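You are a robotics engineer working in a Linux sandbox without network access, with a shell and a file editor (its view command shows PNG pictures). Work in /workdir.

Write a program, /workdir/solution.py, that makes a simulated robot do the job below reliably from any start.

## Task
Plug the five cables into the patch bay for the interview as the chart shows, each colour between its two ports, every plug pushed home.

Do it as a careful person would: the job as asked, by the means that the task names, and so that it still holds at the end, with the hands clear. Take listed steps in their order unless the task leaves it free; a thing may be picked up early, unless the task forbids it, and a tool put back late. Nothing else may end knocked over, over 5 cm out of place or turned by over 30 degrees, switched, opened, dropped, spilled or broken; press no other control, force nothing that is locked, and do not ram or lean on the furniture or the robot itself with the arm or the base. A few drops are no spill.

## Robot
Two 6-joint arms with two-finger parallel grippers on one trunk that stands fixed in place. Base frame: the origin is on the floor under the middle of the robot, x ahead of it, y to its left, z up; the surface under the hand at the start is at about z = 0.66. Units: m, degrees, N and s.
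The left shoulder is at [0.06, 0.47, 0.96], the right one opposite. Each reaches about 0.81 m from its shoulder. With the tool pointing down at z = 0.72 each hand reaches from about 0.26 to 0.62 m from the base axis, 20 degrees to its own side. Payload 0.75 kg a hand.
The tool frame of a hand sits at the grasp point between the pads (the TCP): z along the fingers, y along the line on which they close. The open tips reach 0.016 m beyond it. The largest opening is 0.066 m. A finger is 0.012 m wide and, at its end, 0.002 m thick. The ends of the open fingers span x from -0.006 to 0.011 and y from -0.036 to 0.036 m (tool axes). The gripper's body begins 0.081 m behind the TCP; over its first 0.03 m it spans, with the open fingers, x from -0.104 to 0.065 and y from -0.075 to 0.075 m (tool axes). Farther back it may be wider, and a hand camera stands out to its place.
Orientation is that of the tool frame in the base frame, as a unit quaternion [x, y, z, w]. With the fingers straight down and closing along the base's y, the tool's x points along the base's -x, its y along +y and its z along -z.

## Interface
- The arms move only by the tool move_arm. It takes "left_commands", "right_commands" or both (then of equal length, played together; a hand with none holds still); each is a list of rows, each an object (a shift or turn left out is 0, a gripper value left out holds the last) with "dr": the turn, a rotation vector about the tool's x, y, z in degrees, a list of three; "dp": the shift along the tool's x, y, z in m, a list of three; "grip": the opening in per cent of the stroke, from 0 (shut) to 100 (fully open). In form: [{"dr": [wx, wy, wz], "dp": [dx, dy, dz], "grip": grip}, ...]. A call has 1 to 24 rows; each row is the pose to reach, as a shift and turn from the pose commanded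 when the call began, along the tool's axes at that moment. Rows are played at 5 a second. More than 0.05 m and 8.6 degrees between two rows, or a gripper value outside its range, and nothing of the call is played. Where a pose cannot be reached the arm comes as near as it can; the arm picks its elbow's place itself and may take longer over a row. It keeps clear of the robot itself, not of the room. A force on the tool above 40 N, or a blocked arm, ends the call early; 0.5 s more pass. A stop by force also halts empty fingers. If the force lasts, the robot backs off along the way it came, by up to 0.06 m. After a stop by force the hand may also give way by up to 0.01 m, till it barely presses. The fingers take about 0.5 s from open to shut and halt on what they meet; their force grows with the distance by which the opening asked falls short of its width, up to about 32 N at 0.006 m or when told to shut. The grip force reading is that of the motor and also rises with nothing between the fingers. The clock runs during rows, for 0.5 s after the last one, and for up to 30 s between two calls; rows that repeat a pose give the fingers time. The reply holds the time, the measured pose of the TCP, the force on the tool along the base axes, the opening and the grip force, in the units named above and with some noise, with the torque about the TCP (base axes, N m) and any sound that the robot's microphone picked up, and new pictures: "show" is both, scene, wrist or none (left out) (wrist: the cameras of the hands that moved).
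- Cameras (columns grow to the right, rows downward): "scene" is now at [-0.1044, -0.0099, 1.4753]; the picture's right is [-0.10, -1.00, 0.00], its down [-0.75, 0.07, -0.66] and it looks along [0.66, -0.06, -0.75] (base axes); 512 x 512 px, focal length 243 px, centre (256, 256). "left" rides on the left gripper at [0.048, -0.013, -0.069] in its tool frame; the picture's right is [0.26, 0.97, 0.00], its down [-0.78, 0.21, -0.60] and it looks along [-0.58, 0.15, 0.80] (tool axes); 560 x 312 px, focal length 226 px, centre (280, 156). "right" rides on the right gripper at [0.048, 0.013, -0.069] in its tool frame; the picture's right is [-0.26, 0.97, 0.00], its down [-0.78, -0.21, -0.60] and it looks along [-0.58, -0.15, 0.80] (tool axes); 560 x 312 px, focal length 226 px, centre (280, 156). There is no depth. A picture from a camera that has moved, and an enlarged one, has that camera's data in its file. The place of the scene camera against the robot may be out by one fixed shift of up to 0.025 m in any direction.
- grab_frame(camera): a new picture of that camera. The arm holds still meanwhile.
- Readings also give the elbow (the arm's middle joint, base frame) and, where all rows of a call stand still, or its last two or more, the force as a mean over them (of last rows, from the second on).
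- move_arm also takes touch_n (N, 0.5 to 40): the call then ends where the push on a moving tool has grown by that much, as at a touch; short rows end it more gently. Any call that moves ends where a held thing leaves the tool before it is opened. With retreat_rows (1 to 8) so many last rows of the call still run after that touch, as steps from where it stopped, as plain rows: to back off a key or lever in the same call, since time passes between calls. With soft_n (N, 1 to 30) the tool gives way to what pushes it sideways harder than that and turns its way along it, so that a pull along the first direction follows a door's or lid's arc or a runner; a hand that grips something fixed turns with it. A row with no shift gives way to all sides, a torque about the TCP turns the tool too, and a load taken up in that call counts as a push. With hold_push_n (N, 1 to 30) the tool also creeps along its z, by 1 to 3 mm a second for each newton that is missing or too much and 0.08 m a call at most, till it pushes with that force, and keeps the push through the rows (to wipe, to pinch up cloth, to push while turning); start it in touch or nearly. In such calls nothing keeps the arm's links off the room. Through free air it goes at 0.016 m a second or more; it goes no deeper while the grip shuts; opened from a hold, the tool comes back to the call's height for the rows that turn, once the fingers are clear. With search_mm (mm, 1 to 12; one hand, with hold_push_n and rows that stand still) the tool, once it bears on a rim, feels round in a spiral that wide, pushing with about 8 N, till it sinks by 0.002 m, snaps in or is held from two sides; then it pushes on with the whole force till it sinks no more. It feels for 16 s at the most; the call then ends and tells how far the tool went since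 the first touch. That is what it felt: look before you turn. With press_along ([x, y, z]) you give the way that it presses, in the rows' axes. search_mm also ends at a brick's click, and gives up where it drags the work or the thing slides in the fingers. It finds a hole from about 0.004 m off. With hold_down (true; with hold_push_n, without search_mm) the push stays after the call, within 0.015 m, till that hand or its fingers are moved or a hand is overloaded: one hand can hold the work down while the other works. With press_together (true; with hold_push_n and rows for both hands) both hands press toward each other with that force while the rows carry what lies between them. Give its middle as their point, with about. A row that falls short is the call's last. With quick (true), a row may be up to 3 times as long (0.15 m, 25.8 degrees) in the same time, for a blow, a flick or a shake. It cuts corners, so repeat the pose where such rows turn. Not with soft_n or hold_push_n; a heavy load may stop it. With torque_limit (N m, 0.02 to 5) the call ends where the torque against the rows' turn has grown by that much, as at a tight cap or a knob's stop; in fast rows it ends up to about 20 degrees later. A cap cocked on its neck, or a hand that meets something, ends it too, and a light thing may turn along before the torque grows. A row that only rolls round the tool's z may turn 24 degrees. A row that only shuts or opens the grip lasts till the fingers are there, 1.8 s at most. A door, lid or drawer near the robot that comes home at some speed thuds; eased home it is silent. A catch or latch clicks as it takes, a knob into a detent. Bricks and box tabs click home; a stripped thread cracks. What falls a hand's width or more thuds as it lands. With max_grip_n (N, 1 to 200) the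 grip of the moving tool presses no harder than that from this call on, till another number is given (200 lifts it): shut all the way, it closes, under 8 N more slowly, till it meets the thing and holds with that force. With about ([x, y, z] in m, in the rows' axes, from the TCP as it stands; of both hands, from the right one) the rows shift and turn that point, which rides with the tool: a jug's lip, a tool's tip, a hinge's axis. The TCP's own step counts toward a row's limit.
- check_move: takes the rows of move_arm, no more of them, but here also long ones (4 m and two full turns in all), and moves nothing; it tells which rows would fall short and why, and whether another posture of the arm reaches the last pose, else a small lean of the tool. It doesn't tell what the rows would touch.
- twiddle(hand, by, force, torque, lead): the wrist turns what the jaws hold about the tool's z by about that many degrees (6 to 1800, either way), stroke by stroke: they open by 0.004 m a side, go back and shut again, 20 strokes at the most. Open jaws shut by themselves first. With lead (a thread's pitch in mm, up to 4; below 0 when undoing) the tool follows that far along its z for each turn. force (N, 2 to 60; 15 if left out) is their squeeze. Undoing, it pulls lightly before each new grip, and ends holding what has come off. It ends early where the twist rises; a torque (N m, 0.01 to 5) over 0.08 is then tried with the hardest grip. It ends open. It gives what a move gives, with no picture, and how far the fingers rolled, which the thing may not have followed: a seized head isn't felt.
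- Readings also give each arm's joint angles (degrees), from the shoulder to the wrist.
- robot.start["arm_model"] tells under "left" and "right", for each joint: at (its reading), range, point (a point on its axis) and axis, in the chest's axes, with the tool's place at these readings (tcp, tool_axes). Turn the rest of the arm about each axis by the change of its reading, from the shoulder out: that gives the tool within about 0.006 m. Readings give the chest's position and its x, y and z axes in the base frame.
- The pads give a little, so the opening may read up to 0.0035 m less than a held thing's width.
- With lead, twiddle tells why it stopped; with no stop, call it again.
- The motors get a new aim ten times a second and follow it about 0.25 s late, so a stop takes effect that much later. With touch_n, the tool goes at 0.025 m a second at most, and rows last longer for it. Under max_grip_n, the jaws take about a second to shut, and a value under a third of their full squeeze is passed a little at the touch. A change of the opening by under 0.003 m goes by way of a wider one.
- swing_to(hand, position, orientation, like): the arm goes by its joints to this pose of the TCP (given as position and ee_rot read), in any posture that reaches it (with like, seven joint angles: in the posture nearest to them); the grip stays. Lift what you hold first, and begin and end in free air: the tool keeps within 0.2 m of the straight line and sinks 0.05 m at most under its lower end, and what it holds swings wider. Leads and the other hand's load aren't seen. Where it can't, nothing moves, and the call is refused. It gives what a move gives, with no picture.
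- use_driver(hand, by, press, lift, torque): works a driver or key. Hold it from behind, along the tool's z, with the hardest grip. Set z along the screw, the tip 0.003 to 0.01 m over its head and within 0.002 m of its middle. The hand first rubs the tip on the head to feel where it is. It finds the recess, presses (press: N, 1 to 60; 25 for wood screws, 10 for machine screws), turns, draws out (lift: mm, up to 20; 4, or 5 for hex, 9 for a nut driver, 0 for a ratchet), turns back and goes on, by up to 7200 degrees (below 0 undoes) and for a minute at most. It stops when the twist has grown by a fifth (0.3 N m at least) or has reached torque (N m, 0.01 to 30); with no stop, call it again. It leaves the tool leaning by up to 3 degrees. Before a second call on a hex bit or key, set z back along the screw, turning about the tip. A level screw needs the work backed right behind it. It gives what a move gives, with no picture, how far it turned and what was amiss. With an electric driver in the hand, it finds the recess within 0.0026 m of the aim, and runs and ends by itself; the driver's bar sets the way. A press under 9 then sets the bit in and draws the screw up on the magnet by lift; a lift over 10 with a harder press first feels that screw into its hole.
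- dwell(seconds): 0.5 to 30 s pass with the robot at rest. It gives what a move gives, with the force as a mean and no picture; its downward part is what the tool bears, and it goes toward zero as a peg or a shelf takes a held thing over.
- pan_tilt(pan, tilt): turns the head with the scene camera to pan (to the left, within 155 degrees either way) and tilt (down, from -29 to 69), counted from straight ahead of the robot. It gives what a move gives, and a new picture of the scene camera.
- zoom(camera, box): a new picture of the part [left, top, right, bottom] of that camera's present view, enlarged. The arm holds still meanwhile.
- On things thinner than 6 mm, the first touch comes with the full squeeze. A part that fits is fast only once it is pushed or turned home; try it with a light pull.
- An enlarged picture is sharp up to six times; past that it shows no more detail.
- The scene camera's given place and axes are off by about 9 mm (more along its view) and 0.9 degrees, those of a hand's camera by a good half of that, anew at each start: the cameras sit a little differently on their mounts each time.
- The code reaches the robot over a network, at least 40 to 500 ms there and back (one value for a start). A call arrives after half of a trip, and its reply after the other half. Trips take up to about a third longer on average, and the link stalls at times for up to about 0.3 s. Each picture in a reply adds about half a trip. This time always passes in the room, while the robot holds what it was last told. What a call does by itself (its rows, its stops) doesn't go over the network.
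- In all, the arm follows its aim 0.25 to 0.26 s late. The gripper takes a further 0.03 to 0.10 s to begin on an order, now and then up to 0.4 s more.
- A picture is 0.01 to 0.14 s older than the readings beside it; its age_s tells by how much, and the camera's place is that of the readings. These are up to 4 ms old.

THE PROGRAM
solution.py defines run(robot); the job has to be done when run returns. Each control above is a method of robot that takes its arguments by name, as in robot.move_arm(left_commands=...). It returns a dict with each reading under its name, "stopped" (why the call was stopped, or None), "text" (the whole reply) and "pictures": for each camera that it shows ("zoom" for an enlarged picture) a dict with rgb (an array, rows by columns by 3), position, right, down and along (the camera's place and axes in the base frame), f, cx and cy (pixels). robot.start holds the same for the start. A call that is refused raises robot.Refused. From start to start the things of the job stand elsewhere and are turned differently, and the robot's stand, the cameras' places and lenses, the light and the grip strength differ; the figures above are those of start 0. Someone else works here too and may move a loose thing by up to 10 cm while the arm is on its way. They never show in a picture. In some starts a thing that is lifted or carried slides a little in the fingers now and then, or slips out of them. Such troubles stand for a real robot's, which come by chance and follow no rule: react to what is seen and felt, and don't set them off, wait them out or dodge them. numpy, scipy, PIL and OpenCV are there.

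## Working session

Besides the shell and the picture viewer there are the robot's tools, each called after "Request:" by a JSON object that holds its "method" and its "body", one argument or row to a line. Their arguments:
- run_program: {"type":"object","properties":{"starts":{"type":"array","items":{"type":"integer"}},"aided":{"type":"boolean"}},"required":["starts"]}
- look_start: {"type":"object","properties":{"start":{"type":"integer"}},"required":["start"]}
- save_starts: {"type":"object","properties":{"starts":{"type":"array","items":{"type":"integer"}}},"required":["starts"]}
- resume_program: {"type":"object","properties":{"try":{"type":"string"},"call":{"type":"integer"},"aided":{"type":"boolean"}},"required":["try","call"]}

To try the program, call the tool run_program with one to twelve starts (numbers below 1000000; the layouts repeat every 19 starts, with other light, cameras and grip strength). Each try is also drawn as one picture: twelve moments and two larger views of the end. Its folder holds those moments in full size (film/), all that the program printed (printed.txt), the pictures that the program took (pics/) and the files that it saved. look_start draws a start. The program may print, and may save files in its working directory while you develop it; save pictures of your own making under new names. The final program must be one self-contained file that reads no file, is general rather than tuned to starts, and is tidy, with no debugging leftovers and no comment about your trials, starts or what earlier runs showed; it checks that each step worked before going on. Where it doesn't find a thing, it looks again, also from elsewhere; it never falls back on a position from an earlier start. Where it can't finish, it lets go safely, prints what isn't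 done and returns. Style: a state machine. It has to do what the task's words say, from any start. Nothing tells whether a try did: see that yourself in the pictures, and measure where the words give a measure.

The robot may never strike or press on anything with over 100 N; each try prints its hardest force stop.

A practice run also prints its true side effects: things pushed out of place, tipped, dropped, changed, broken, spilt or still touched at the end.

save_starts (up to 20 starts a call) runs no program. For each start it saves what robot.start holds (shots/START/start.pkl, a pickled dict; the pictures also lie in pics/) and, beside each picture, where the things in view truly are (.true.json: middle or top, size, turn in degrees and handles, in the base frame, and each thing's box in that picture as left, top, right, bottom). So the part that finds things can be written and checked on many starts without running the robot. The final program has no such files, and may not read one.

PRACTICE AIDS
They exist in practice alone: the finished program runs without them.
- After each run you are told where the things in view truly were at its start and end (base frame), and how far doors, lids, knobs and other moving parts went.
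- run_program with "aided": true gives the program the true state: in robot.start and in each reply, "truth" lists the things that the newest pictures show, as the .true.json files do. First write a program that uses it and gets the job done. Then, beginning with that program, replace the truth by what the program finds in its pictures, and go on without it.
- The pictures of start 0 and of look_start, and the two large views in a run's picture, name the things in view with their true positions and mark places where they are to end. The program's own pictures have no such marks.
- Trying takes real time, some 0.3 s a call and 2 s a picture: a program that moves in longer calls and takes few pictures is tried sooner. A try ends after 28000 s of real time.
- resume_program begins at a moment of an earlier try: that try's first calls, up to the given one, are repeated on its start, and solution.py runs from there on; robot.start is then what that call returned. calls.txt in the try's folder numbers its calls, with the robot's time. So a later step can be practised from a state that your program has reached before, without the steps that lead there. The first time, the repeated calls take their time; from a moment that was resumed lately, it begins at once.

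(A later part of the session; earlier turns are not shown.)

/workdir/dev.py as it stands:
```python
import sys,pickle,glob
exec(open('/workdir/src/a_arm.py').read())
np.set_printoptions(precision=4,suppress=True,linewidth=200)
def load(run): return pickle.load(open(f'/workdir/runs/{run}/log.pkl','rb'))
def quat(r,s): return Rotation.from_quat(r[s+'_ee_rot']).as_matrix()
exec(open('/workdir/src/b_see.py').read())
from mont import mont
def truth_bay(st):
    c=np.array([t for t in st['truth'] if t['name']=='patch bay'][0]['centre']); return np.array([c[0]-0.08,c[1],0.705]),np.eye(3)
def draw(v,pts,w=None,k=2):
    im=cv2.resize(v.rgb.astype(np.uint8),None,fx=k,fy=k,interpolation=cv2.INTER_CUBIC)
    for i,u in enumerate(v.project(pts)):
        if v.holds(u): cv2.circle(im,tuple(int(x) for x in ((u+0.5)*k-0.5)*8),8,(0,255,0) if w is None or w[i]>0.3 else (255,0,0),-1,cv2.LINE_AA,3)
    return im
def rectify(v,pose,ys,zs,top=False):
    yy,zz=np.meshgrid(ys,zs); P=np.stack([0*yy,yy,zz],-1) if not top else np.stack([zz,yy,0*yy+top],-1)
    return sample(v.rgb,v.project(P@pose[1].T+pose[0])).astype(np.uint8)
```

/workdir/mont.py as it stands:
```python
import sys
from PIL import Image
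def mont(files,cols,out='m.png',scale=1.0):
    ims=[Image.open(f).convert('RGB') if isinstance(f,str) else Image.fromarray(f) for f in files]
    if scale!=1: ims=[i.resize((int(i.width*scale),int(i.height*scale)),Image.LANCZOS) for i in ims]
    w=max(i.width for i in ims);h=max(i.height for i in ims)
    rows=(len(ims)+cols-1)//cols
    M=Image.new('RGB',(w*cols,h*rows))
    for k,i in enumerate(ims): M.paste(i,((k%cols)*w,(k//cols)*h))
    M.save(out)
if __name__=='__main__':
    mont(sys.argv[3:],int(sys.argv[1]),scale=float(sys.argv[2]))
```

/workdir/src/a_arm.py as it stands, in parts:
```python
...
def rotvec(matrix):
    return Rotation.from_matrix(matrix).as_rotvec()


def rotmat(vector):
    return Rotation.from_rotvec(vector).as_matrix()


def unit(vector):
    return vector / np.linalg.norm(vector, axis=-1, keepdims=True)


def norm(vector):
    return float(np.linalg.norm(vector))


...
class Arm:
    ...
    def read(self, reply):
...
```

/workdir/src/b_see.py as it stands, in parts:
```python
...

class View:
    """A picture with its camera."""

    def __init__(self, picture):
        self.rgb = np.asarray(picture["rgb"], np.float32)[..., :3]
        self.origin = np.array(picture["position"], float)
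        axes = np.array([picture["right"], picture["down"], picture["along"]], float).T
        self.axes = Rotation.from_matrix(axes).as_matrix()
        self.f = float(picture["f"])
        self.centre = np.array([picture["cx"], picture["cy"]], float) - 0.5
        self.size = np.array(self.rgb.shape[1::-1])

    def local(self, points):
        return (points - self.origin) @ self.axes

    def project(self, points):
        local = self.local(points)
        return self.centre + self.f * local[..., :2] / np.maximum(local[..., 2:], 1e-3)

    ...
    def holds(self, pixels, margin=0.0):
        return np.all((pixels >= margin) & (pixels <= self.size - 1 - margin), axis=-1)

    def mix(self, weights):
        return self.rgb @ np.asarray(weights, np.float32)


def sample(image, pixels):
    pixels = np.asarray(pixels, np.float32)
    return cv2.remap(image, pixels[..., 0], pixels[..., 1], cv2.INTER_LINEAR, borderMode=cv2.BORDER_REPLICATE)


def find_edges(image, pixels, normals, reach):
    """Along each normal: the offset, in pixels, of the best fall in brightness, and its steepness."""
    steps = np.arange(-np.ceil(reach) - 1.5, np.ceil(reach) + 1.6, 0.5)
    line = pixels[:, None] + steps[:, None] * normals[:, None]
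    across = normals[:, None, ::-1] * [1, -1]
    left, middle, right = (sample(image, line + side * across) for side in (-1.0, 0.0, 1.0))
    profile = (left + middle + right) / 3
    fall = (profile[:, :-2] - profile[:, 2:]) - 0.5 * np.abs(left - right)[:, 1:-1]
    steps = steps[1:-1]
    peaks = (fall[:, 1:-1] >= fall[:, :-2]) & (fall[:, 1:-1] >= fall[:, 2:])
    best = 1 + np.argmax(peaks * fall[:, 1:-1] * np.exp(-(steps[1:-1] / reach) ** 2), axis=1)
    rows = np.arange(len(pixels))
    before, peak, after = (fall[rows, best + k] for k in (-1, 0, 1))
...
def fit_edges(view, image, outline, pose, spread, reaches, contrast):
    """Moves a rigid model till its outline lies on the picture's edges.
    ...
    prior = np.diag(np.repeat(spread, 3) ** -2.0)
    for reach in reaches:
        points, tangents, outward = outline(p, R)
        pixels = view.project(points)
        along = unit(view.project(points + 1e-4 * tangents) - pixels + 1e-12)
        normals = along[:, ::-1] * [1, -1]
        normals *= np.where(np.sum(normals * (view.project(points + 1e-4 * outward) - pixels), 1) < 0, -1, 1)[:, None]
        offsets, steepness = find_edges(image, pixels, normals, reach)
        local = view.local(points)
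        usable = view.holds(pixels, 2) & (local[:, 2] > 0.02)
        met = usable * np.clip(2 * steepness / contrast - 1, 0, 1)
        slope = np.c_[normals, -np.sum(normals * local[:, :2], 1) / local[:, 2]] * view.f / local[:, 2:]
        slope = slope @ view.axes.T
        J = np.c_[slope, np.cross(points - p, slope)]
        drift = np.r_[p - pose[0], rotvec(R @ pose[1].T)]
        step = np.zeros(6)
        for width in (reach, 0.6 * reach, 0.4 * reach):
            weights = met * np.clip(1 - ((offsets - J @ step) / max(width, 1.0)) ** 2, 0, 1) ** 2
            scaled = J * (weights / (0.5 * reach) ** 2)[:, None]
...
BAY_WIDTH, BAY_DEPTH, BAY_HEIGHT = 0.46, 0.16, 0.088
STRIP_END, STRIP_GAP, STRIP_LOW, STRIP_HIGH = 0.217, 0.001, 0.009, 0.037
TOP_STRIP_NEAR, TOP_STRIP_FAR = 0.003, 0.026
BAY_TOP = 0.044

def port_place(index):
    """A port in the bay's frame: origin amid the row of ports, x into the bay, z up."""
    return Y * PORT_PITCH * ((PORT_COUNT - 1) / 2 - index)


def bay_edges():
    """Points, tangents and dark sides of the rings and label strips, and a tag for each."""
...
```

View /workdir/m.png

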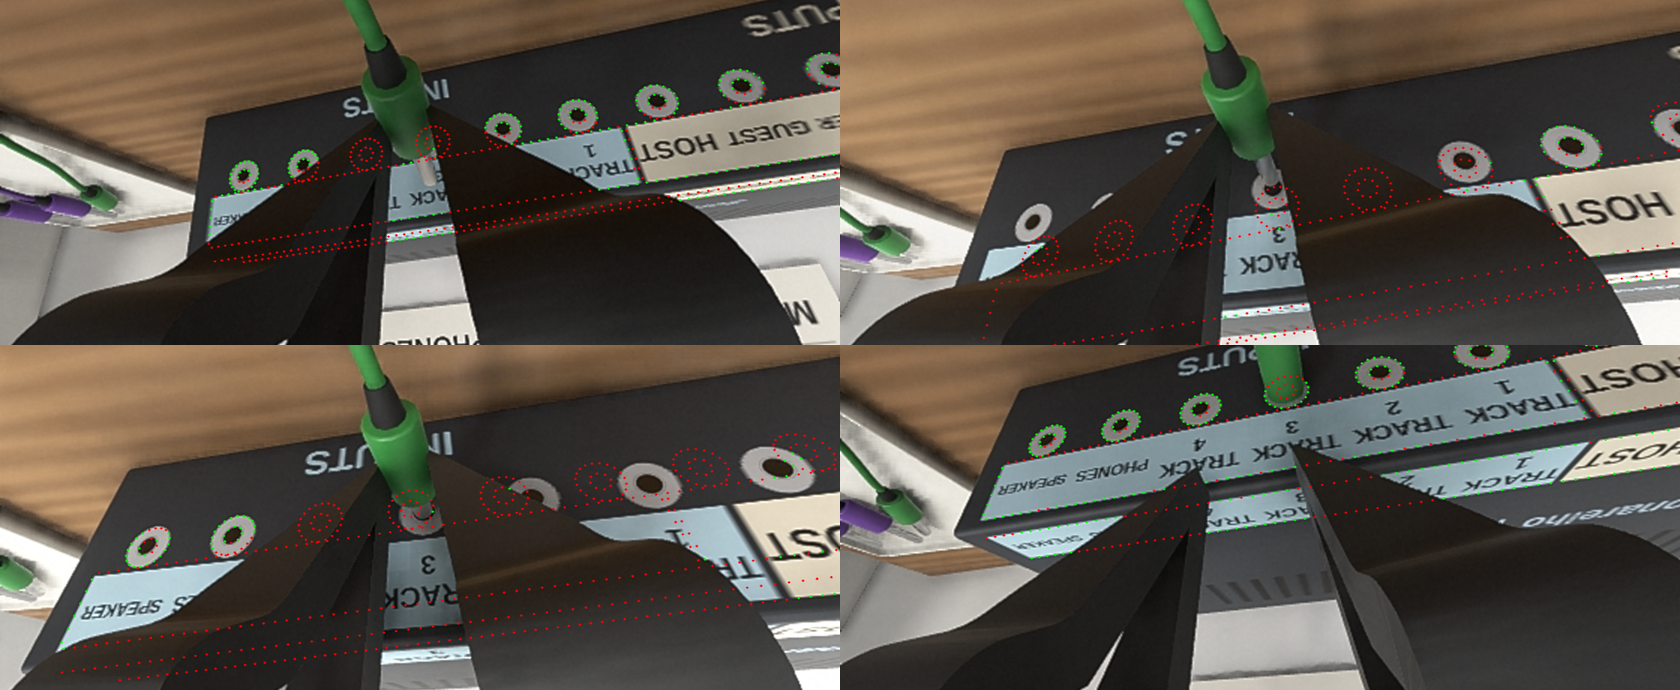

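View /workdir/m2.png

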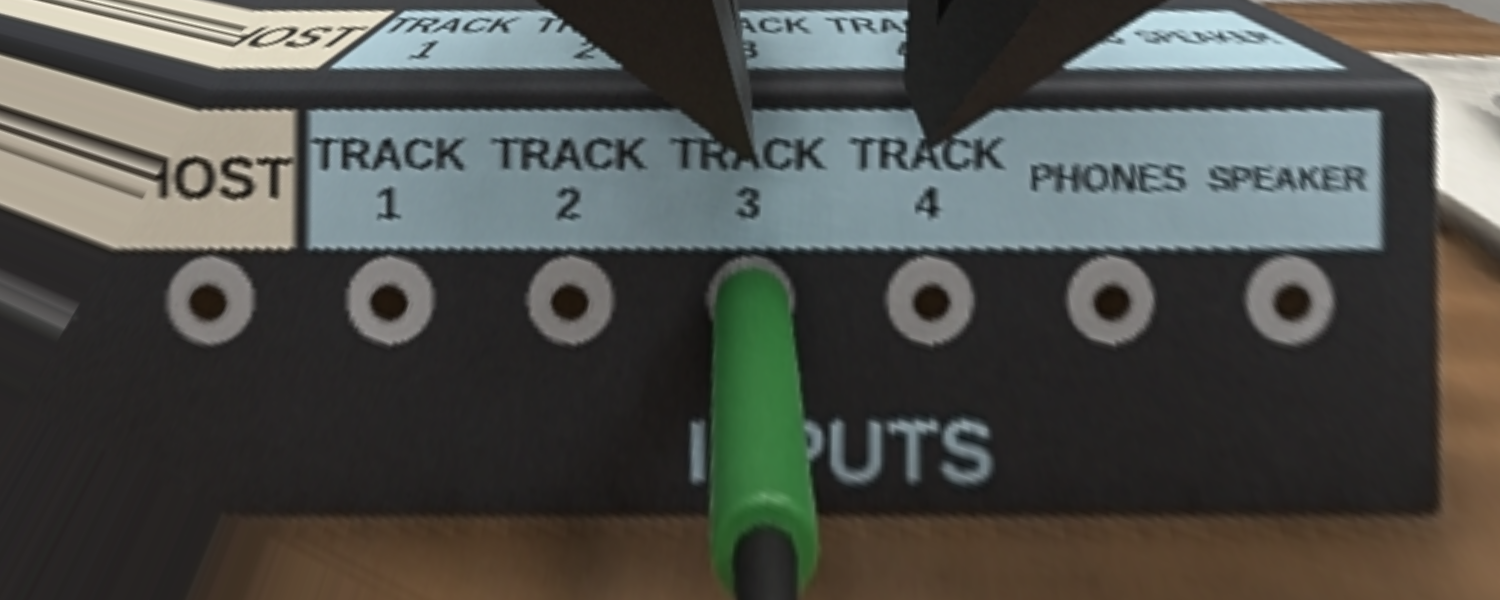

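```bash
cd /workdir; python3 - <<'E'
from dev import *
ims=[]
for s in (0,3,6,13):
    L=load(f'007_start{s}')
    for e in L[1:]:
        if e.get('tag')=='fingers':
            c=e['side']; r=e['r']; v=View(r['pictures'][c]); p=np.array(r[c+'_position']);R=quat(r,c)
            print(s,c,(R.T@(v.origin-p)).round(4),(R.T@v.axes[:,2]).round(3),(R.T@v.axes[:,0]).round(3),v.f)
            w=r[c+'_grip_width']/2
            pts=np.array([[x,sg*(w+t),z] for sg in(-1,1) for x,t,z in((0.006,0,0.016),(-0.006,0,0.016),(0.006,0.002,0.016),(0.006,0,0))])
            ims.append(draw(v,pts@R.T+p,k=2)[100:460,250:900])
mont(ims,2,scale=1)
E
```

```text
0 left [ 0.0474 -0.0127 -0.0701] [-0.576  0.154  0.803] [0.258 0.966 0.001] 226.2
0 right [ 0.0473  0.0136 -0.0697] [-0.578 -0.152  0.802] [-0.254  0.967  0.   ] 226.2
3 left [ 0.0473 -0.0123 -0.0701] [-0.577  0.153  0.803] [0.256 0.967 0.   ] 226.2
3 right [ 0.0484  0.0115 -0.0697] [-0.578 -0.153  0.802] [-0.256  0.967 -0.   ] 226.2
6 left [ 0.0474 -0.0128 -0.0702] [-0.577  0.153  0.802] [ 0.255  0.967 -0.001] 226.2
6 right [ 0.048   0.0117 -0.0701] [-0.576 -0.153  0.803] [-0.257  0.966  0.   ] 226.2
13 left [ 0.0473 -0.0126 -0.0701] [-0.575  0.153  0.803] [ 0.257  0.966 -0.001] 226.2
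13 right [ 0.0477  0.0116 -0.0701] [-0.577 -0.153  0.802] [-0.255  0.967  0.001] 226.2
```

View /workdir/m.png

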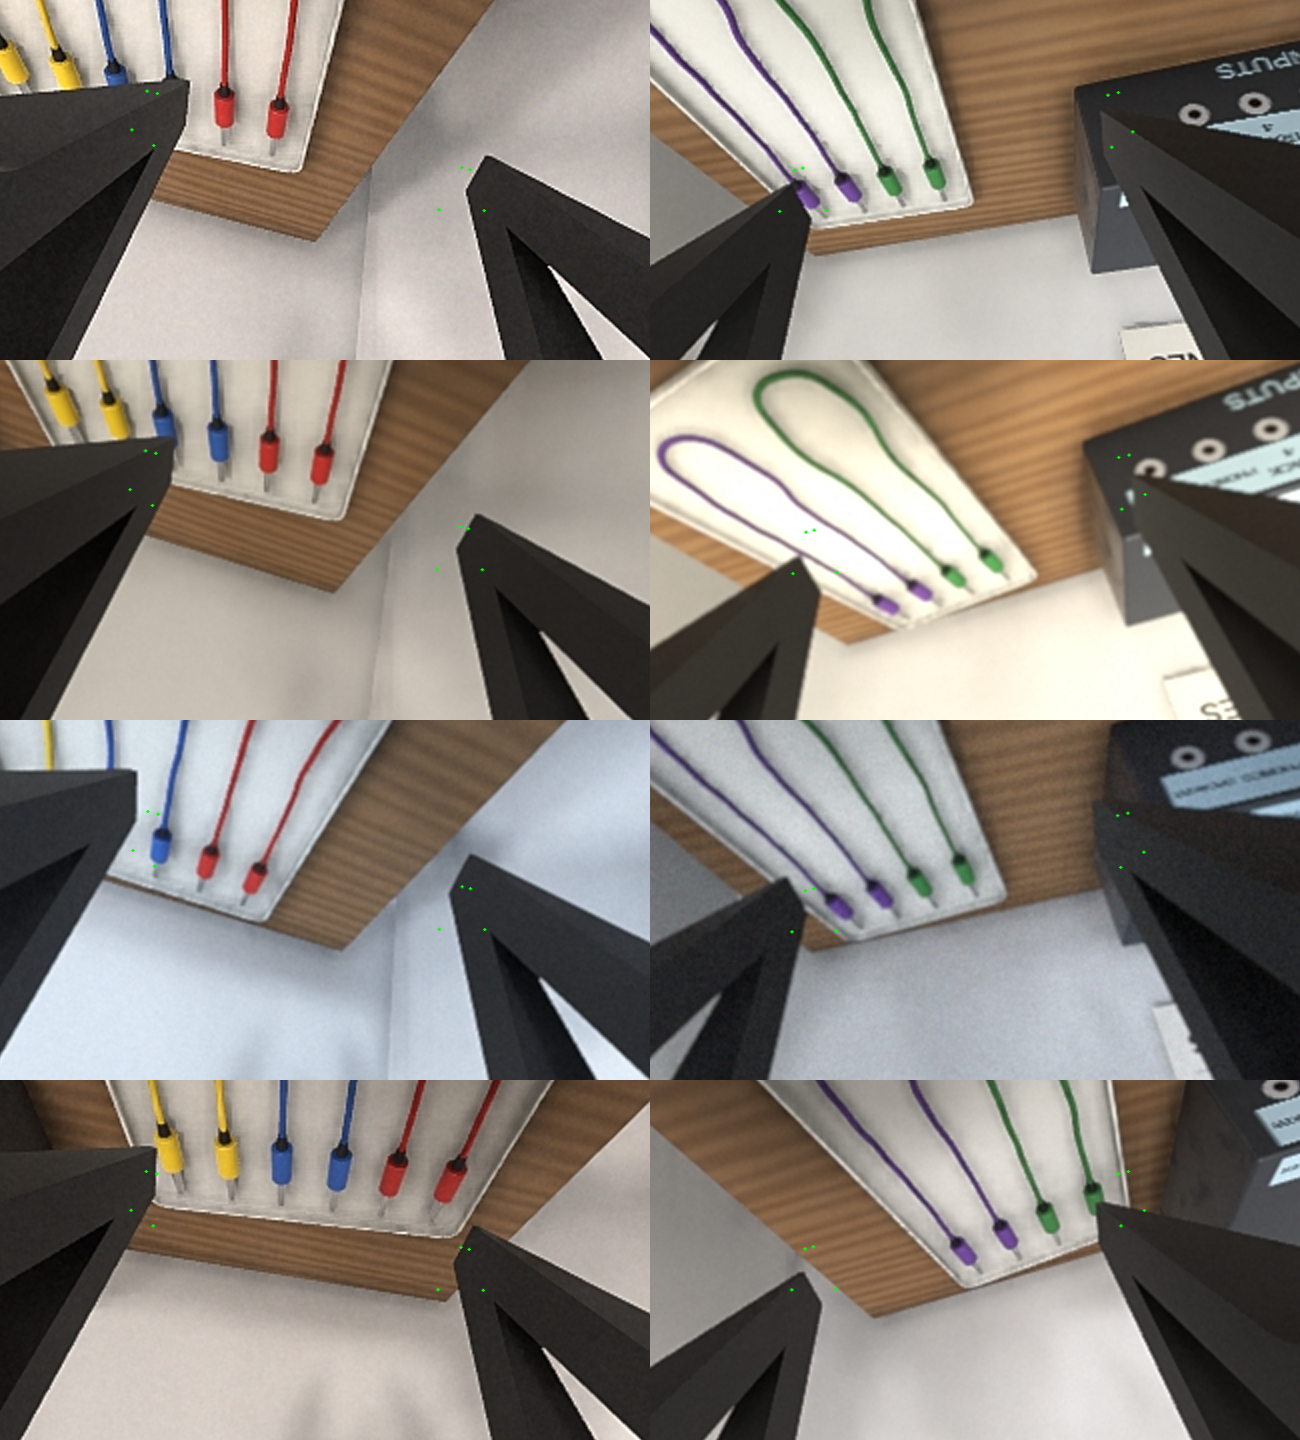

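```bash
cd /workdir; cat > t2.py <<'E'
from dev import *
data=[]
for s in (0,3,6,13):
    L=load(f'007_start{s}')
    for e in L[1:]:
        if e.get('tag') in('fingers','look') and e['side'] in e['r']['pictures']:
            c=e['side']; r=e['r']; data.append(((s,c),View(r['pictures'][c]),np.array(r[c+'_position']),quat(r,c),r[c+'_grip_width']))
L=load('009_start0')
for e in L:
    if e.get('tag') in('hover','near','end') and 'pic' in e:
        r=e['state'];c='right'; data.append(((0,c),View(e['pic']['pictures'][c]),np.array(r[c+'_position']),quat(r,c),r[c+'_grip_width']))
def model(w,a,t,sx,sy,n=0.02):
    out=[]
    for s in(-1,1):
        A=np.array([a,s*(w/2+t),0.016]);B=np.array([-a,s*w/2,0.016]);A0=np.array([a,s*w/2,0.016])
        for p0,d,l,dark in((A0,-X,2*a,-Z+0.3*s*Y),(A,unit(np.array([sx,s*sy,-1])),n,-X),(B,unit(np.array([-sx,0,-1])),n,s*Y)):
            for k in np.arange(0.001,l-0.0005,0.001): out.append((p0+d*k,d,dark))
    return [np.array(c) for c in zip(*out)]
def fit(d,par,init=None):
    key,v,p,R,w=d; P,T,O=model(w,*par); im=np.log(v.rgb.max(2)+20)
    f=lambda p,R:(P@R.T+p,T@R.T,O@R.T)
    pose,cov,wt=fit_edges(v,im,f,(p if init is None else init,R),(0.006,1e-4),[24,16,10,6,4,2,2] if init is None else [4,2,1.5],0.15)
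    return pose,wt,P
par=np.array([0.005,0.002,0.25,0.4])
for it in range(2):
    res=[fit(d,par) for d in data]
    good=[i for i in range(len(data)) if res[i][1].mean()>0.35]
    cost=lambda x:-np.mean([fit(data[i],x*[0.01,0.01,1,1],res[i][0][0])[1].mean() for i in good[::2]])
    o=optimize.minimize(cost,par/[0.01,0.01,1,1],method='Nelder-Mead',options=dict(maxfev=120,initial_simplex=par/[0.01,0.01,1,1]+np.vstack([np.zeros(4),np.eye(4)*0.1]))); par=o.x*[0.01,0.01,1,1]; print(par,o.fun,len(good))
ims=[]
for d in data:
    pose,wt,P=fit(d,par); print(d[0],d[4],(-d[3].T@(pose[0]-d[2])*1000).round(1),wt.mean().round(2),end=' ; ')
    ims.append(draw(d[1],P@pose[1].T+pose[0],wt)[100:460,250:900])
mont([ims[i] for i in(6,13,20,-3)],2)
E
time python3 t2.py
```

```text
[0.0047 0.0026 0.2037 0.4251] -0.6069081552797251 42
[0.0049 0.0017 0.2056 0.4245] -0.5859370499663146 50
(0, 'left') 0.0661 [-4.  -5.4 -3.8] 0.7 ; (0, 'left') 0.0661 [-4.4 -5.  -2.3] 0.63 ; (0, 'left') 0.0661 [-4.5 -4.8 -2.9] 0.43 ; (0, 'left') 0.0661 [-4.3 -5.4 -3.2] 0.67 ; (0, 'left') 0.0661 [-4.5 -4.4 -3.2] 0.59 ; (0, 'left') 0.0661 [-4.1 -5.4 -3.8] 0.73 ; (0, 'left') 0.0661 [-3.8 -5.4 -3.5] 0.73 ; (0, 'right') 0.0661 [-0.1  2.3  3.9] 0.64 ; (0, 'right') 0.0661 [-0.4  1.8  2.4] 0.29 ; (0, 'right') 0.0661 [0.2 1.5 2. ] 0.38 ; (0, 'right') 0.0661 [0.6 2.9 3.5] 0.49 ; (0, 'right') 0.0661 [-0.1  1.9  2.6] 0.77 ; (0, 'right') 0.0661 [-0.4  2.   4.7] 0.66 ; (0, 'right') 0.0661 [ 2.5  4.5 -1.1] 0.48 ; (3, 'left') 0.0659 [-4.7 -2.5 -1.8] 0.63 ; (3, 'left') 0.0659 [-4.6 -1.8 -0.8] 0.59 ; (3, 'left') 0.0659 [-4.3 -2.2 -2.2] 0.55 ; (3, 'left') 0.0659 [-4.6 -2.4 -1.7] 0.7 ; (3, 'left') 0.0659 [-5.  -1.6 -1.6] 0.65 ; (3, 'left') 0.0659 [-5.  -1.8 -0.9] 0.72 ; (3, 'left') 0.0659 [-4.2 -2.7 -1.6] 0.74 ; (3, 'right') 0.0659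 [-2.  -0.8 11.6] 0.49 ; (3, 'right') 0.0659 [-1.8 -0.4 12.1] 0.38 ; (3, 'right') 0.0659 [-0.1 -1.4  7.4] 0.4 ; (3, 'right') 0.0659 [ 0.4 -1.9  6.2] 0.41 ; (3, 'right') 0.0659 [-1.9 -1.5 12.3] 0.7 ; (3, 'right') 0.0659 [-2.  -0.6 11.6] 0.43 ; (3, 'right') 0.0659 [-1.9 -0.3 11.5] 0.62 ; (6, 'left') 0.066 [ 3.  -5.7  5.2] 0.25 ; (6, 'left') 0.066 [-4.3 -1.1 -1. ] 0.2 ; (6, 'left') 0.066 [ 4.  -0.7  3.8] 0.13 ; (6, 'left') 0.066 [-10.1   3.1   2.7] 0.77 ; (6, 'left') 0.066 [ 1.8 -4.9 -0.6] 0.24 ; (6, 'left') 0.066 [ 2.8 -5.7  2.7] 0.24 ; (6, 'left') 0.066 [-9.8  3.5  3.2] 0.81 ; (6, 'right') 0.066 [-5.3  4.2 -0.9] 0.65 ; (6, 'right') 0.066 [-5.6  3.8  1.3] 0.35 ; (6, 'right') 0.066 [-5.1  3.9 -0.5] 0.36 ; (6, 'right') 0.066 [-5.4  4.1  0. ] 0.4 ; (6, 'right') 0.066 [-5.1  3.6 -0.1] 0.55 ; (6, 'right') 0.066 [-5.3  4.6 -1. ] 0.65 ; (6, 'right') 0.066 [-7.9  1.4  6.3] 0.44 ; (13, 'left') 0.066 [-7.1  0.4  0.3] 0.42 ; (13, 'left') 0.066 [-7.   0.5  1.3] 0.37 ; (13, 'left') 0.066 [-7.1  0.4  0.4] 0.43 ; (13, 'left') 0.066 [-7.  -0.1  0.8] 0.47 ; (13, 'left') 0.066 [-7.1  0.9 -0.1] 0.61 ; (13, 'left') 0.066 [-6.9  0.   0.3] 0.43 ; (13, 'left') 0.066 [-6.7  0.1  0.4] 0.66 ; (13, 'right') 0.066 [3.5 4.4 1.2] 0.61 ; (13, 'right') 0.066 [ 3.3  4.5 -0.5] 0.19 ; (13, 'right') 0.066 [4.  4.9 0.8] 0.59 ; (13, 'right') 0.066 [3.3 4.5 0.2] 0.58 ; (13, 'right') 0.066 [3.8 3.6 1.7] 0.6 ; (13, 'right') 0.066 [3.3 4.5 1. ] 0.59 ; (13, 'right') 0.066 [4.1 4.7 0.8] 0.74 ; (0, 'right') 0.03 [0.1 2.1 4. ] 0.71 ; (0, 'right') 0.03 [-0.3  2.2  4.4] 0.6 ; (0, 'right') 0.0266 [-1.8  2.4  6.6] 0.49 ; 
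real	0m52.580s
user	0m52.465s
sys	0m0.292s
```

View /workdir/m.png

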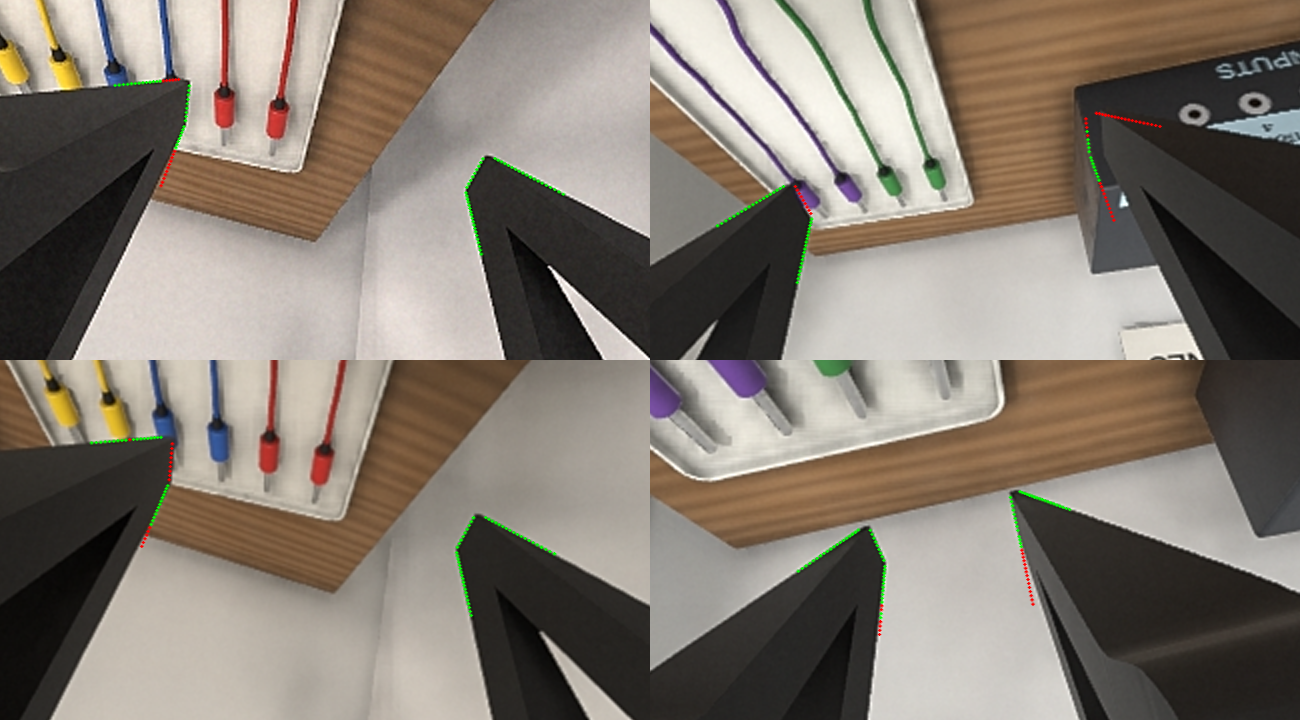

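```bash
cd /workdir/src; python3 - <<'E'
s=open('b_see.py').read()
s=s.replace('''    def __init__(self, picture):
        self.rgb = np.asarray(picture["rgb"], np.float32)[..., :3]
        self.origin = np.array(picture["position"], float)
''','''    def __init__(self, picture, shift=0.0, hand=None):
        self.rgb = np.asarray(picture["rgb"], np.float32)[..., :3]
        self.origin = np.array(picture["position"], float) + shift
        self.hand = hand
''')
s=s.replace('''    def mix(self, weights):
        return self.rgb @ np.asarray(weights, np.float32)
''','''    def mix(self, weights):
        return self.rgb @ np.asarray(weights, np.float32)

    def shows(self, points, margin=0.001):
        """Which points lie in the picture and not behind the fingers of the camera's hand."""
        seen = self.holds(self.project(points), 2) & (self.local(points)[:, 2] > 0.02)
        if self.hand is None:
            return seen
        p, R, width = self.hand
        eye, targets = (self.origin - p) @ R, (points - p) @ R
        way = targets - eye
        length = np.linalg.norm(way, axis=1)[:, None]
        reach = np.minimum(np.arange(0.03, 0.125, 0.003), length)
        x, y, z = np.moveaxis(eye + (way / length)[:, None] * reach[..., None], -1, 0)
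        rise = FINGER_TIP - z
        bulge = np.clip(rise - 0.04, 0, None)
        inside = ((rise > -margin) & (np.abs(x) < FINGER_HALF + FINGER_FLARE * rise + bulge + margin)
                  & (np.abs(y) > width / 2 - margin)
                  & (np.abs(y) < width / 2 + FINGER_THICK + FINGER_WEDGE * rise + bulge + margin))
        return seen & ~inside.any(axis=1)
''')
s=s.replace('''class View:''','''FINGER_TIP, FINGER_HALF, FINGER_THICK = 0.016, 0.005, 0.002
FINGER_FLARE, FINGER_WEDGE = 0.2, 0.42


class View:''')
s=s.replace('''        usable = view.holds(pixels, 2) & (local[:, 2] > 0.02)
        met = usable *''','''        met = view.holds(pixels, 2) *''')
s=s.replace('''        local = view.local(points)
        met''','''        local = view.local(points)
        local[:, 2] = np.maximum(local[:, 2], 0.02)
        met''')
s=s.replace("0.217, 0.001, 0.009, 0.037","0.2163, 0.001, 0.0102, 0.038").replace("0.003, 0.026","0.005, 0.028").replace("BAY_TOP = 0.044","BAY_TOP = 0.045")
s+='''

# ---------------------------------------------------------------- plugs

BARREL_RADIUS, BARREL_LENGTH, PIN_LENGTH = 0.007, 0.030, 0.030
TINTS = {"red": (1, -1, 0), "yellow": (0, 1, -1), "green": (-1, 1, 0), "blue": (-1, 0, 1), "purple": (0, -1, 1)}


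def frame_along(axis):
    side = unit(np.cross(Z + 0.01 * Y, axis))
    return np.column_stack([axis, side, np.cross(axis, side)])


def barrel_outline(view, centre, axis):
    """Points, tangents and outer sides of the barrel's outline as the camera sees it."""
    eye = view.origin - centre
    ahead = eye @ axis
    toward = unit(eye - ahead * axis)
    aside = np.cross(axis, toward)
    graze = np.arccos(np.clip(BARREL_RADIUS / (eye @ toward), 0, 1))
    spokes = lambda angles: np.outer(np.cos(angles), toward) + np.outer(np.sin(angles), aside)
    parts = []
    for side in (-1, 1):
        spoke = spokes(np.full(24, side * graze))
        stations = np.linspace(-0.45, 0.45, 24)[:, None] * BARREL_LENGTH * axis
        parts.append((stations + BARREL_RADIUS * spoke, np.tile(axis, (24, 1)), spoke))
        if side * ahead > BARREL_LENGTH / 2:
            spoke = spokes(np.linspace(graze, 2 * np.pi - graze, 24))
        else:
            spoke = spokes(np.linspace(-graze, graze, 24))
        end = side * axis * BARREL_LENGTH / 2
        parts.append((end + BARREL_RADIUS * spoke, np.cross(axis, spoke), spoke + side * axis))
    points, tangents, outward = (np.vstack(column) for column in zip(*parts))
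    return points + centre, tangents, outward
'''
open('b_see.py','w').write(s)
E
cd ..; cat > t3.py <<'E'
from dev import *
import time
tags,P,T,O=bay_edges()
def hv(e,off,c='right'):
    r=e['state']; p=np.array(r[c+'_position']);R=quat(r,c)
    return View(list(e['pic']['pictures'].values())[0],R@off,(p,R,r[c+'_grip_width']))
L=load('009_start0'); b=truth_bay(L[0]['start']); ims=[]; off=np.array([0,2.1,4])/1000
rng=np.random.default_rng(0)
for e in L:
    if e.get('tag') in('raised','pre','post','end') and 'pic' in e:
        v=hv(e,off); im=v.rgb.min(2)
        t=time.time(); res=[]
        for i in range(60):
            dR=rotmat(rng.normal(0,0.04,3)); p0=v.hand[0]+dR@(b[0]-v.hand[0])+rng.normal(0,0.004,3)
            sel=v.shows(P@dR.T+p0)
            f=lambda p,R:(P[sel]@R.T+p,T[sel]@R.T,O[sel]@R.T)
            pose,cov,w=fit_edges(v,im,f,(p0,dR),(0.02,0.08),[16,12,10,8,6,4,3,2],20); res.append((w.sum(),pose))
        res.sort(key=lambda x:-x[0]); pose=res[0][1]; print([int(r[0]) for r in res[:30]])
        sel=v.shows(P@pose[1].T+pose[0]); pose,cov,w=fit_edges(v,im,f,pose,(0.02,0.08),[3,2,2],20)
        print(e['tag'],(pose[0]-b[0])*1000,np.degrees(rotvec(pose[1])),w.sum(),w.mean(),time.time()-t,{g:round(w[tags[sel]==g].mean(),2) for g in set(tags[sel])})
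        I=draw(v,P[sel]@pose[1].T+pose[0],w,k=2)
        if e['tag']!='end':
            p,R,_=v.hand; c=p+R@[0,0,0.011]; ax=R@unit(np.array([-0.866,0,0.5]))
            def g(p,R):
                o=barrel_outline(v,p,R[:,0]); s=v.shows(o[0],0.0003); return [x[s] for x in o]
            pp,cov,w=fit_edges(v,v.mix(TINTS['green']),g,(c,frame_along(ax)),(0.005,0.15),[12,8,6,4,3,2,2,1.5],12)
            hole=pose[0]+pose[1]@port_place(8); tip=pp[0]+0.045*pp[1][:,0]
            print('   in hand',(R.T@(pp[0]-p)*1000).round(1),R.T@pp[1][:,0],'tip in bay',(pose[1].T@(tip-hole)*1000).round(1),np.degrees(pose[1].T@pp[1][:,0])[1:],w.mean())
            I=np.vstack([I[150:500],draw(v,g(*pp)[0],w,k=6)[400:1000,1100:2220]])
            ims.append(I)
mont(ims,3,scale=0.5)
E
python3 t3.py
```

```text
Traceback (most recent call last):
  File "/workdir/t3.py", line 17, in <module>
    pose,cov,w=fit_edges(v,im,f,(p0,dR),(0.02,0.08),[16,12,10,8,6,4,3,2],20); res.append((w.sum(),pose))
               ~~~~~~~~~^^^^^^^^^^^^^^^^^^^^^^^^^^^^^^^^^^^^^^^^^^^^^^^^^^^^
  File "<string>", line 99, in fit_edges
  File "<string>", line 72, in find_edges
  File "<string>", line 72, in <genexpr>
  File "<string>", line 64, in sample
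cv2.error: OpenCV(4.12.0) /io/opencv/modules/imgproc/src/imgwarp.cpp:1703: error: (-215:Assertion failed) !_map1.empty() in function 'remap'
```

View /workdir/m.png

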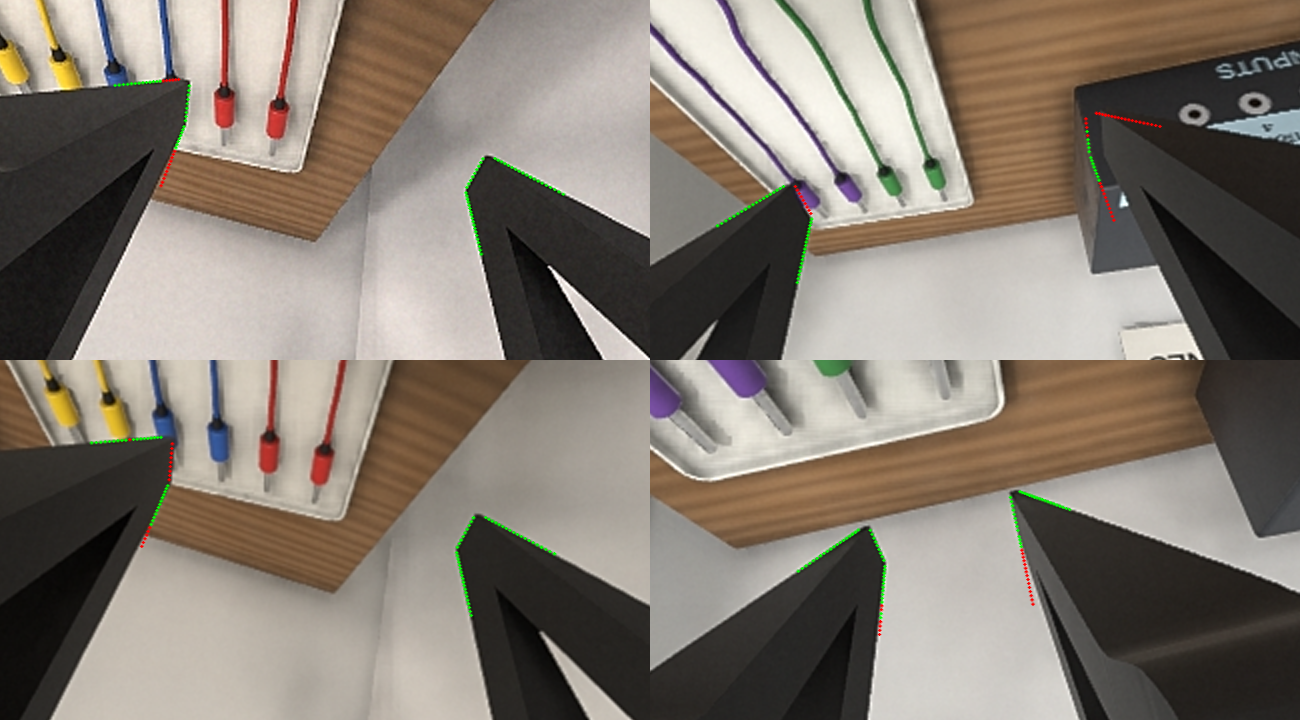

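```bash
cd /workdir/src; python3 - <<'E'
s=open('b_see.py').read()
i=s.index('    def shows('); j=s.index('def sample(')
s=s[:i]+'''    def finger_mask(self, sides, margin):
        """Where the fingers of the camera's own hand cover the picture."""
        mask = np.zeros(self.rgb.shape[:2], np.uint8)
        if self.hand is not None:
            p, R, width = self.hand
            for side in sides:
                for part in FINGER_PARTS:
                    corners = [(x * half, side * (width / 2 + y), z)
                               for z, half, inner, outer in part for x in (-1, 1) for y in (inner, outer)]
                    pixels = self.project(np.array(corners) @ R.T + p)
                    cv2.fillConvexPoly(mask, cv2.convexHull(np.rint(pixels).astype(np.int32)), 1)
        grow = 2 * int(round(margin * self.f / 0.09)) + 1
        return cv2.dilate(mask, cv2.getStructuringElement(cv2.MORPH_ELLIPSE, (grow, grow))) > 0

    def shows(self, points, covered):
        """Which points lie in the picture and outside the mask."""
        pixels = self.project(points)
        column, row = np.clip(np.rint(pixels), 0, self.size - 1).astype(int).T
        return self.holds(pixels, 2) & (self.local(points)[:, 2] > 0.02) & ~covered[row, column]


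'''+s[j:]
s=s.replace('''FINGER_FLARE, FINGER_WEDGE = 0.2, 0.42
''','''FINGER_FLARE, FINGER_WEDGE = 0.2, 0.42
# Cross-sections of a finger's blade and knuckle: height along the tool, half width, inner and outer face.
FINGER_PARTS = (((0.016, 0.005, 0.0, 0.002), (-0.030, 0.0142, 0.0, 0.0215)),
                ((-0.022, 0.015, 0.001, 0.025), (-0.032, 0.019, 0.001, 0.040), (-0.060, 0.019, 0.001, 0.040)))
''')
open('b_see.py','w').write(s)
E
cd ..; cat >> dev.py <<'E'
def hv(e,off,c='right'):
    r=e['state']; p=np.array(r[c+'_position']);R=quat(r,c)
    return View(list(e['pic']['pictures'].values())[0],R@off,(p,R,r[c+'_grip_width']))
E
python3 - <<'E'
from dev import *
L=load('009_start0'); ims=[]
for e in L:
    if e.get('tag') in('hover','lift','prez','end') and 'pic' in e:
        v=hv(e,np.array([0,2.1,4])/1000); m=v.finger_mask((-1,1),0).astype(np.uint8); im=v.rgb.astype(np.uint8).copy()
        cv2.drawContours(im,cv2.findContours(m,cv2.RETR_LIST,cv2.CHAIN_APPROX_NONE)[0],-1,(255,0,0),1); ims.append(im)
mont(ims,2)
E
```

```text
(no output)
```

View /workdir/m.png

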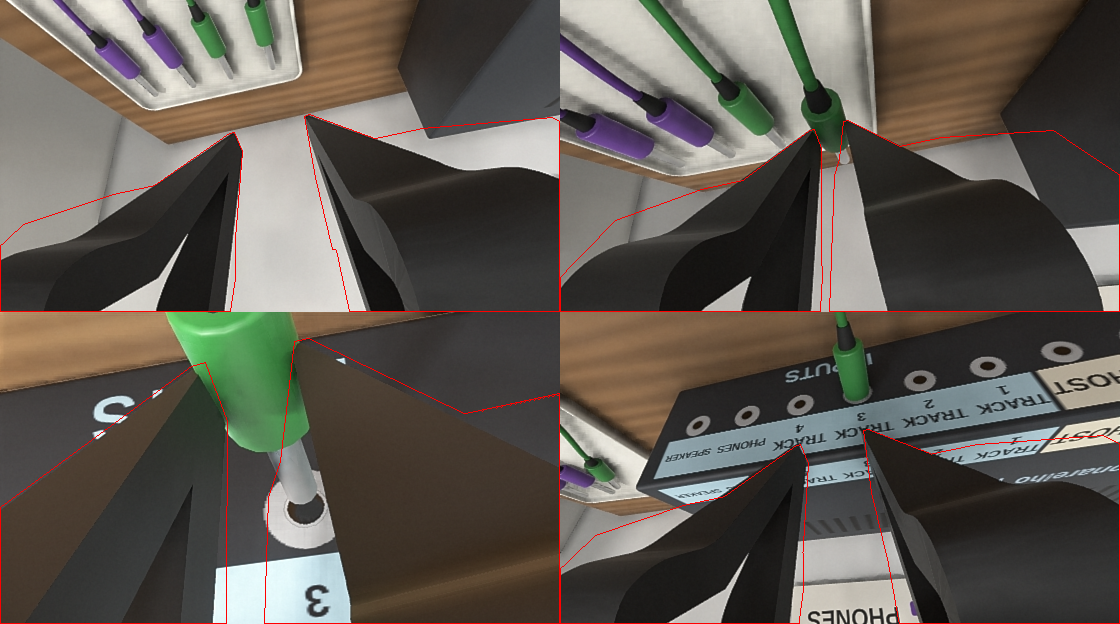

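```bash
cd /workdir; python3 - <<'E'
import dev
from dev import *
L=load('009_start0'); D=[]
for e in L:
    if e.get('tag') in('hover','near','lift') and 'pic' in e:
        v=hv(e,np.array([0,2.1,4])/1000); dark=(v.rgb.max(2)<85)&(np.ptp(v.rgb,axis=2)<22)
        valid=np.ones_like(dark); valid[:150,330:]=False; valid[:230,490:]=False; valid[:135]=False
        if e['tag']!='hover': valid[:165,:230]=False; valid[:178,420:]=False
        dark=ndimage.binary_closing(np.pad(dark,12,'edge'),np.ones((13,13)))[12:-12,12:-12]
        D.append((v,dark,valid))
def setp(x):
    x=x/1000; dev.FINGER_PARTS=(((0.016,0.005,0,0.002),(-0.045,x[0],x[1],x[2])),((x[3],x[4],0.008,x[5]),(x[6],x[7],0.008,x[8]),(-0.05,x[7],0.008,x[9])))
def cost(x):
    setp(x); c=0
    for v,d,ok in D:
        m=v.finger_mask((-1,1),0); c+=(2*(d&~m&ok).sum()+(m&~d&ok).sum())
    return c
x0=np.array([17,7,28,-25,10,25,-35,12,35,35.])
o=optimize.minimize(cost,x0,method='Powell',options=dict(maxfev=1500,xtol=0.1)); print(o.x.round(1),o.fun); setp(o.x)
ims=[]
for e in L:
    if e.get('tag') in('hover','lift','prez','end') and 'pic' in e:
        v=hv(e,np.array([0,2.1,4])/1000); m=v.finger_mask((-1,1),0).astype(np.uint8); im=v.rgb.astype(np.uint8).copy()
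        cv2.drawContours(im,cv2.findContours(m,cv2.RETR_LIST,cv2.CHAIN_APPROX_NONE)[0],-1,(255,0,0),1); ims.append(im)
mont(ims,2)
E
```

```text
[ 17.5   3.6  27.8 -56.7  10.   25.  -36.   14.8  37.7  75.5] 12674
```

View /workdir/m.png

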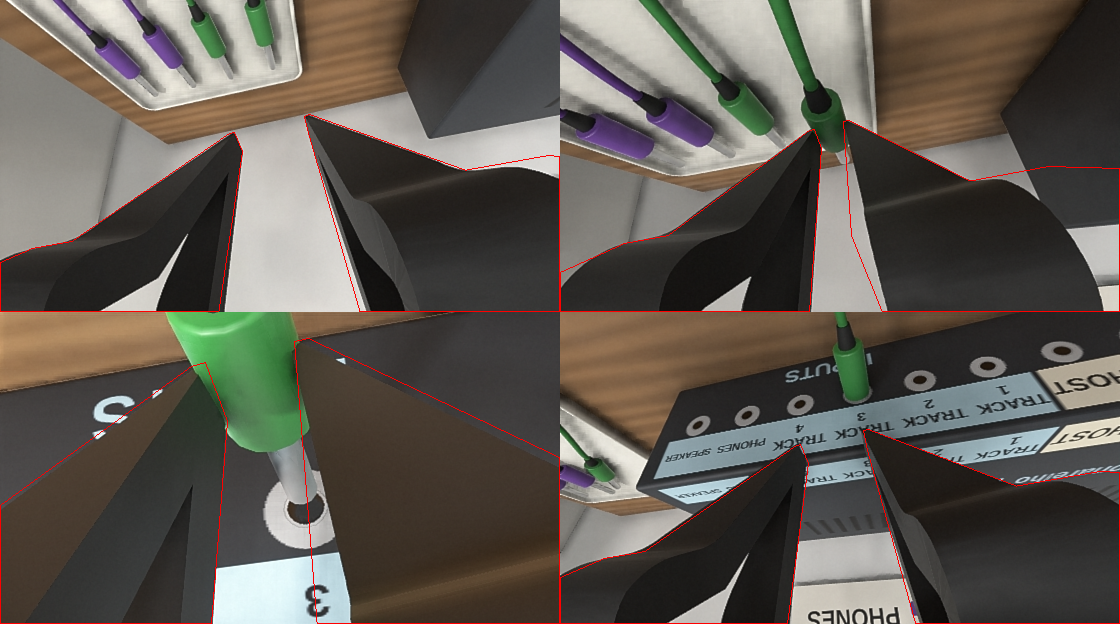

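```bash
cd /workdir; python3 - <<'E'
s=open('src/b_see.py').read()
i=s.index('FINGER_PARTS = '); j=s.index('\n\n\nclass View')
s=s[:i]+'''FINGER_PARTS = (((0.016, 0.005, 0.0, 0.002), (-0.045, 0.0175, 0.005, 0.028)),
                ((-0.036, 0.015, 0.008, 0.038), (-0.050, 0.015, 0.008, 0.055)))'''+s[j:]
open('src/b_see.py','w').write(s)
s=open('t3.py').read()
i=s.index('def hv'); j=s.index('L=load')
s=s[:i]+s[j:]
s=s.replace("im=v.rgb.min(2)","im=v.rgb.min(2); cv=v.finger_mask((-1,1),0.001); cn=v.finger_mask((1,),0.0003)").replace("v.shows(P@dR.T+p0)","v.shows(P@dR.T+p0,cv)").replace("v.shows(P@pose[1].T+pose[0])","v.shows(P@pose[1].T+pose[0],cv)").replace("v.shows(o[0],0.0003)","v.shows(o[0],cn)")
open('t3.py','w').write(s)
E
python3 t3.py
```

```text
[221, 220, 220, 218, 211, 210, 208, 205, 202, 199, 198, 192, 191, 190, 189, 187, 187, 184, 181, 179, 171, 164, 163, 151, 148, 147, 139, 138, 137, 90]
raised [-1.6379 -4.1017  0.0941] [ 1.8155  0.7017 -1.2889] 208.1565902869823 0.773816320769451 0.4839143753051758 {np.str_('low'): np.float64(0.89), np.str_('ring'): np.float64(0.86), np.str_('high'): np.float64(0.88), np.str_('end'): np.float64(0.42), np.str_('gap'): np.float64(0.63), np.str_('near'): np.float64(0.1), np.str_('hole'): np.float64(0.74), np.str_('far'): np.float64(0.0)}
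   in hand [-1.1  2.3 11.5] [-0.8758 -0.0513  0.48  ] tip in bay [-31.3   3.3  36.6] [-1.3401  2.3028] 0.04463640569185153
[124, 113, 108, 105, 104, 102, 102, 101, 101, 90, 84, 82, 81, 81, 78, 74, 73, 69, 67, 63, 46, 46, 39, 38, 37, 37, 36, 35, 35, 35]
pre [ 1.9706 -1.8012  3.9455] [ 2.3209  0.1084 -1.4142] 108.87998876019614 0.7406801956475928 0.33792543411254883 {np.str_('low'): np.float64(0.87), np.str_('ring'): np.float64(0.87), np.str_('high'): np.float64(0.94), np.str_('end'): np.float64(0.99), np.str_('near'): np.float64(0.24), np.str_('hole'): np.float64(0.62), np.str_('far'): np.float64(0.0)}
   in hand [-5.   0.2 16.8] [-0.9261 -0.0067  0.3773] tip in bay [2.8 3.  4.1] [2.2488 0.1424] 0.19398035502600555
[148, 147, 145, 145, 145, 143, 142, 141, 141, 139, 139, 138, 138, 138, 137, 136, 135, 111, 88, 77, 75, 47, 46, 45, 42, 42, 41, 41, 41, 40]
post [ 3.4044 -1.0098  4.4789] [ 2.3983  0.488  -1.4547] 145.80861864228672 0.725416013145705 0.41277313232421875 {np.str_('low'): np.float64(0.89), np.str_('ring'): np.float64(0.82), np.str_('high'): np.float64(0.68), np.str_('end'): np.float64(0.99), np.str_('gap'): np.float64(0.78), np.str_('near'): np.float64(0.0), np.str_('hole'): np.float64(0.51), np.str_('far'): np.float64(0.0)}
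   in hand [-2.6  0.7 15.9] [-0.9199 -0.0245  0.3914] tip in bay [22.5  2.2  0.6] [ 2.1741 -2.5838] 0.2644855324256574Traceback (most recent call last):
  File "/workdir/t3.py", line 26, in <module>
    I=np.vstack([I[150:500],draw(v,g(*pp)[0],w,k=6)[400:1000,1100:2220]])
                            ~~~~^^^^^^^^^^^^^^^^^^^
  File "/workdir/dev.py", line 13, in draw
    if v.holds(u): cv2.circle(im,tuple(int(x) for x in ((u+0.5)*k-0.5)*8),8,(0,255,0) if w is None or w[i]>0.3 else (255,0,0),-1,cv2.LINE_AA,3)
                                                                                                      ~^^^
IndexError: index 63 is out of bounds for axis 0 with size 63
```

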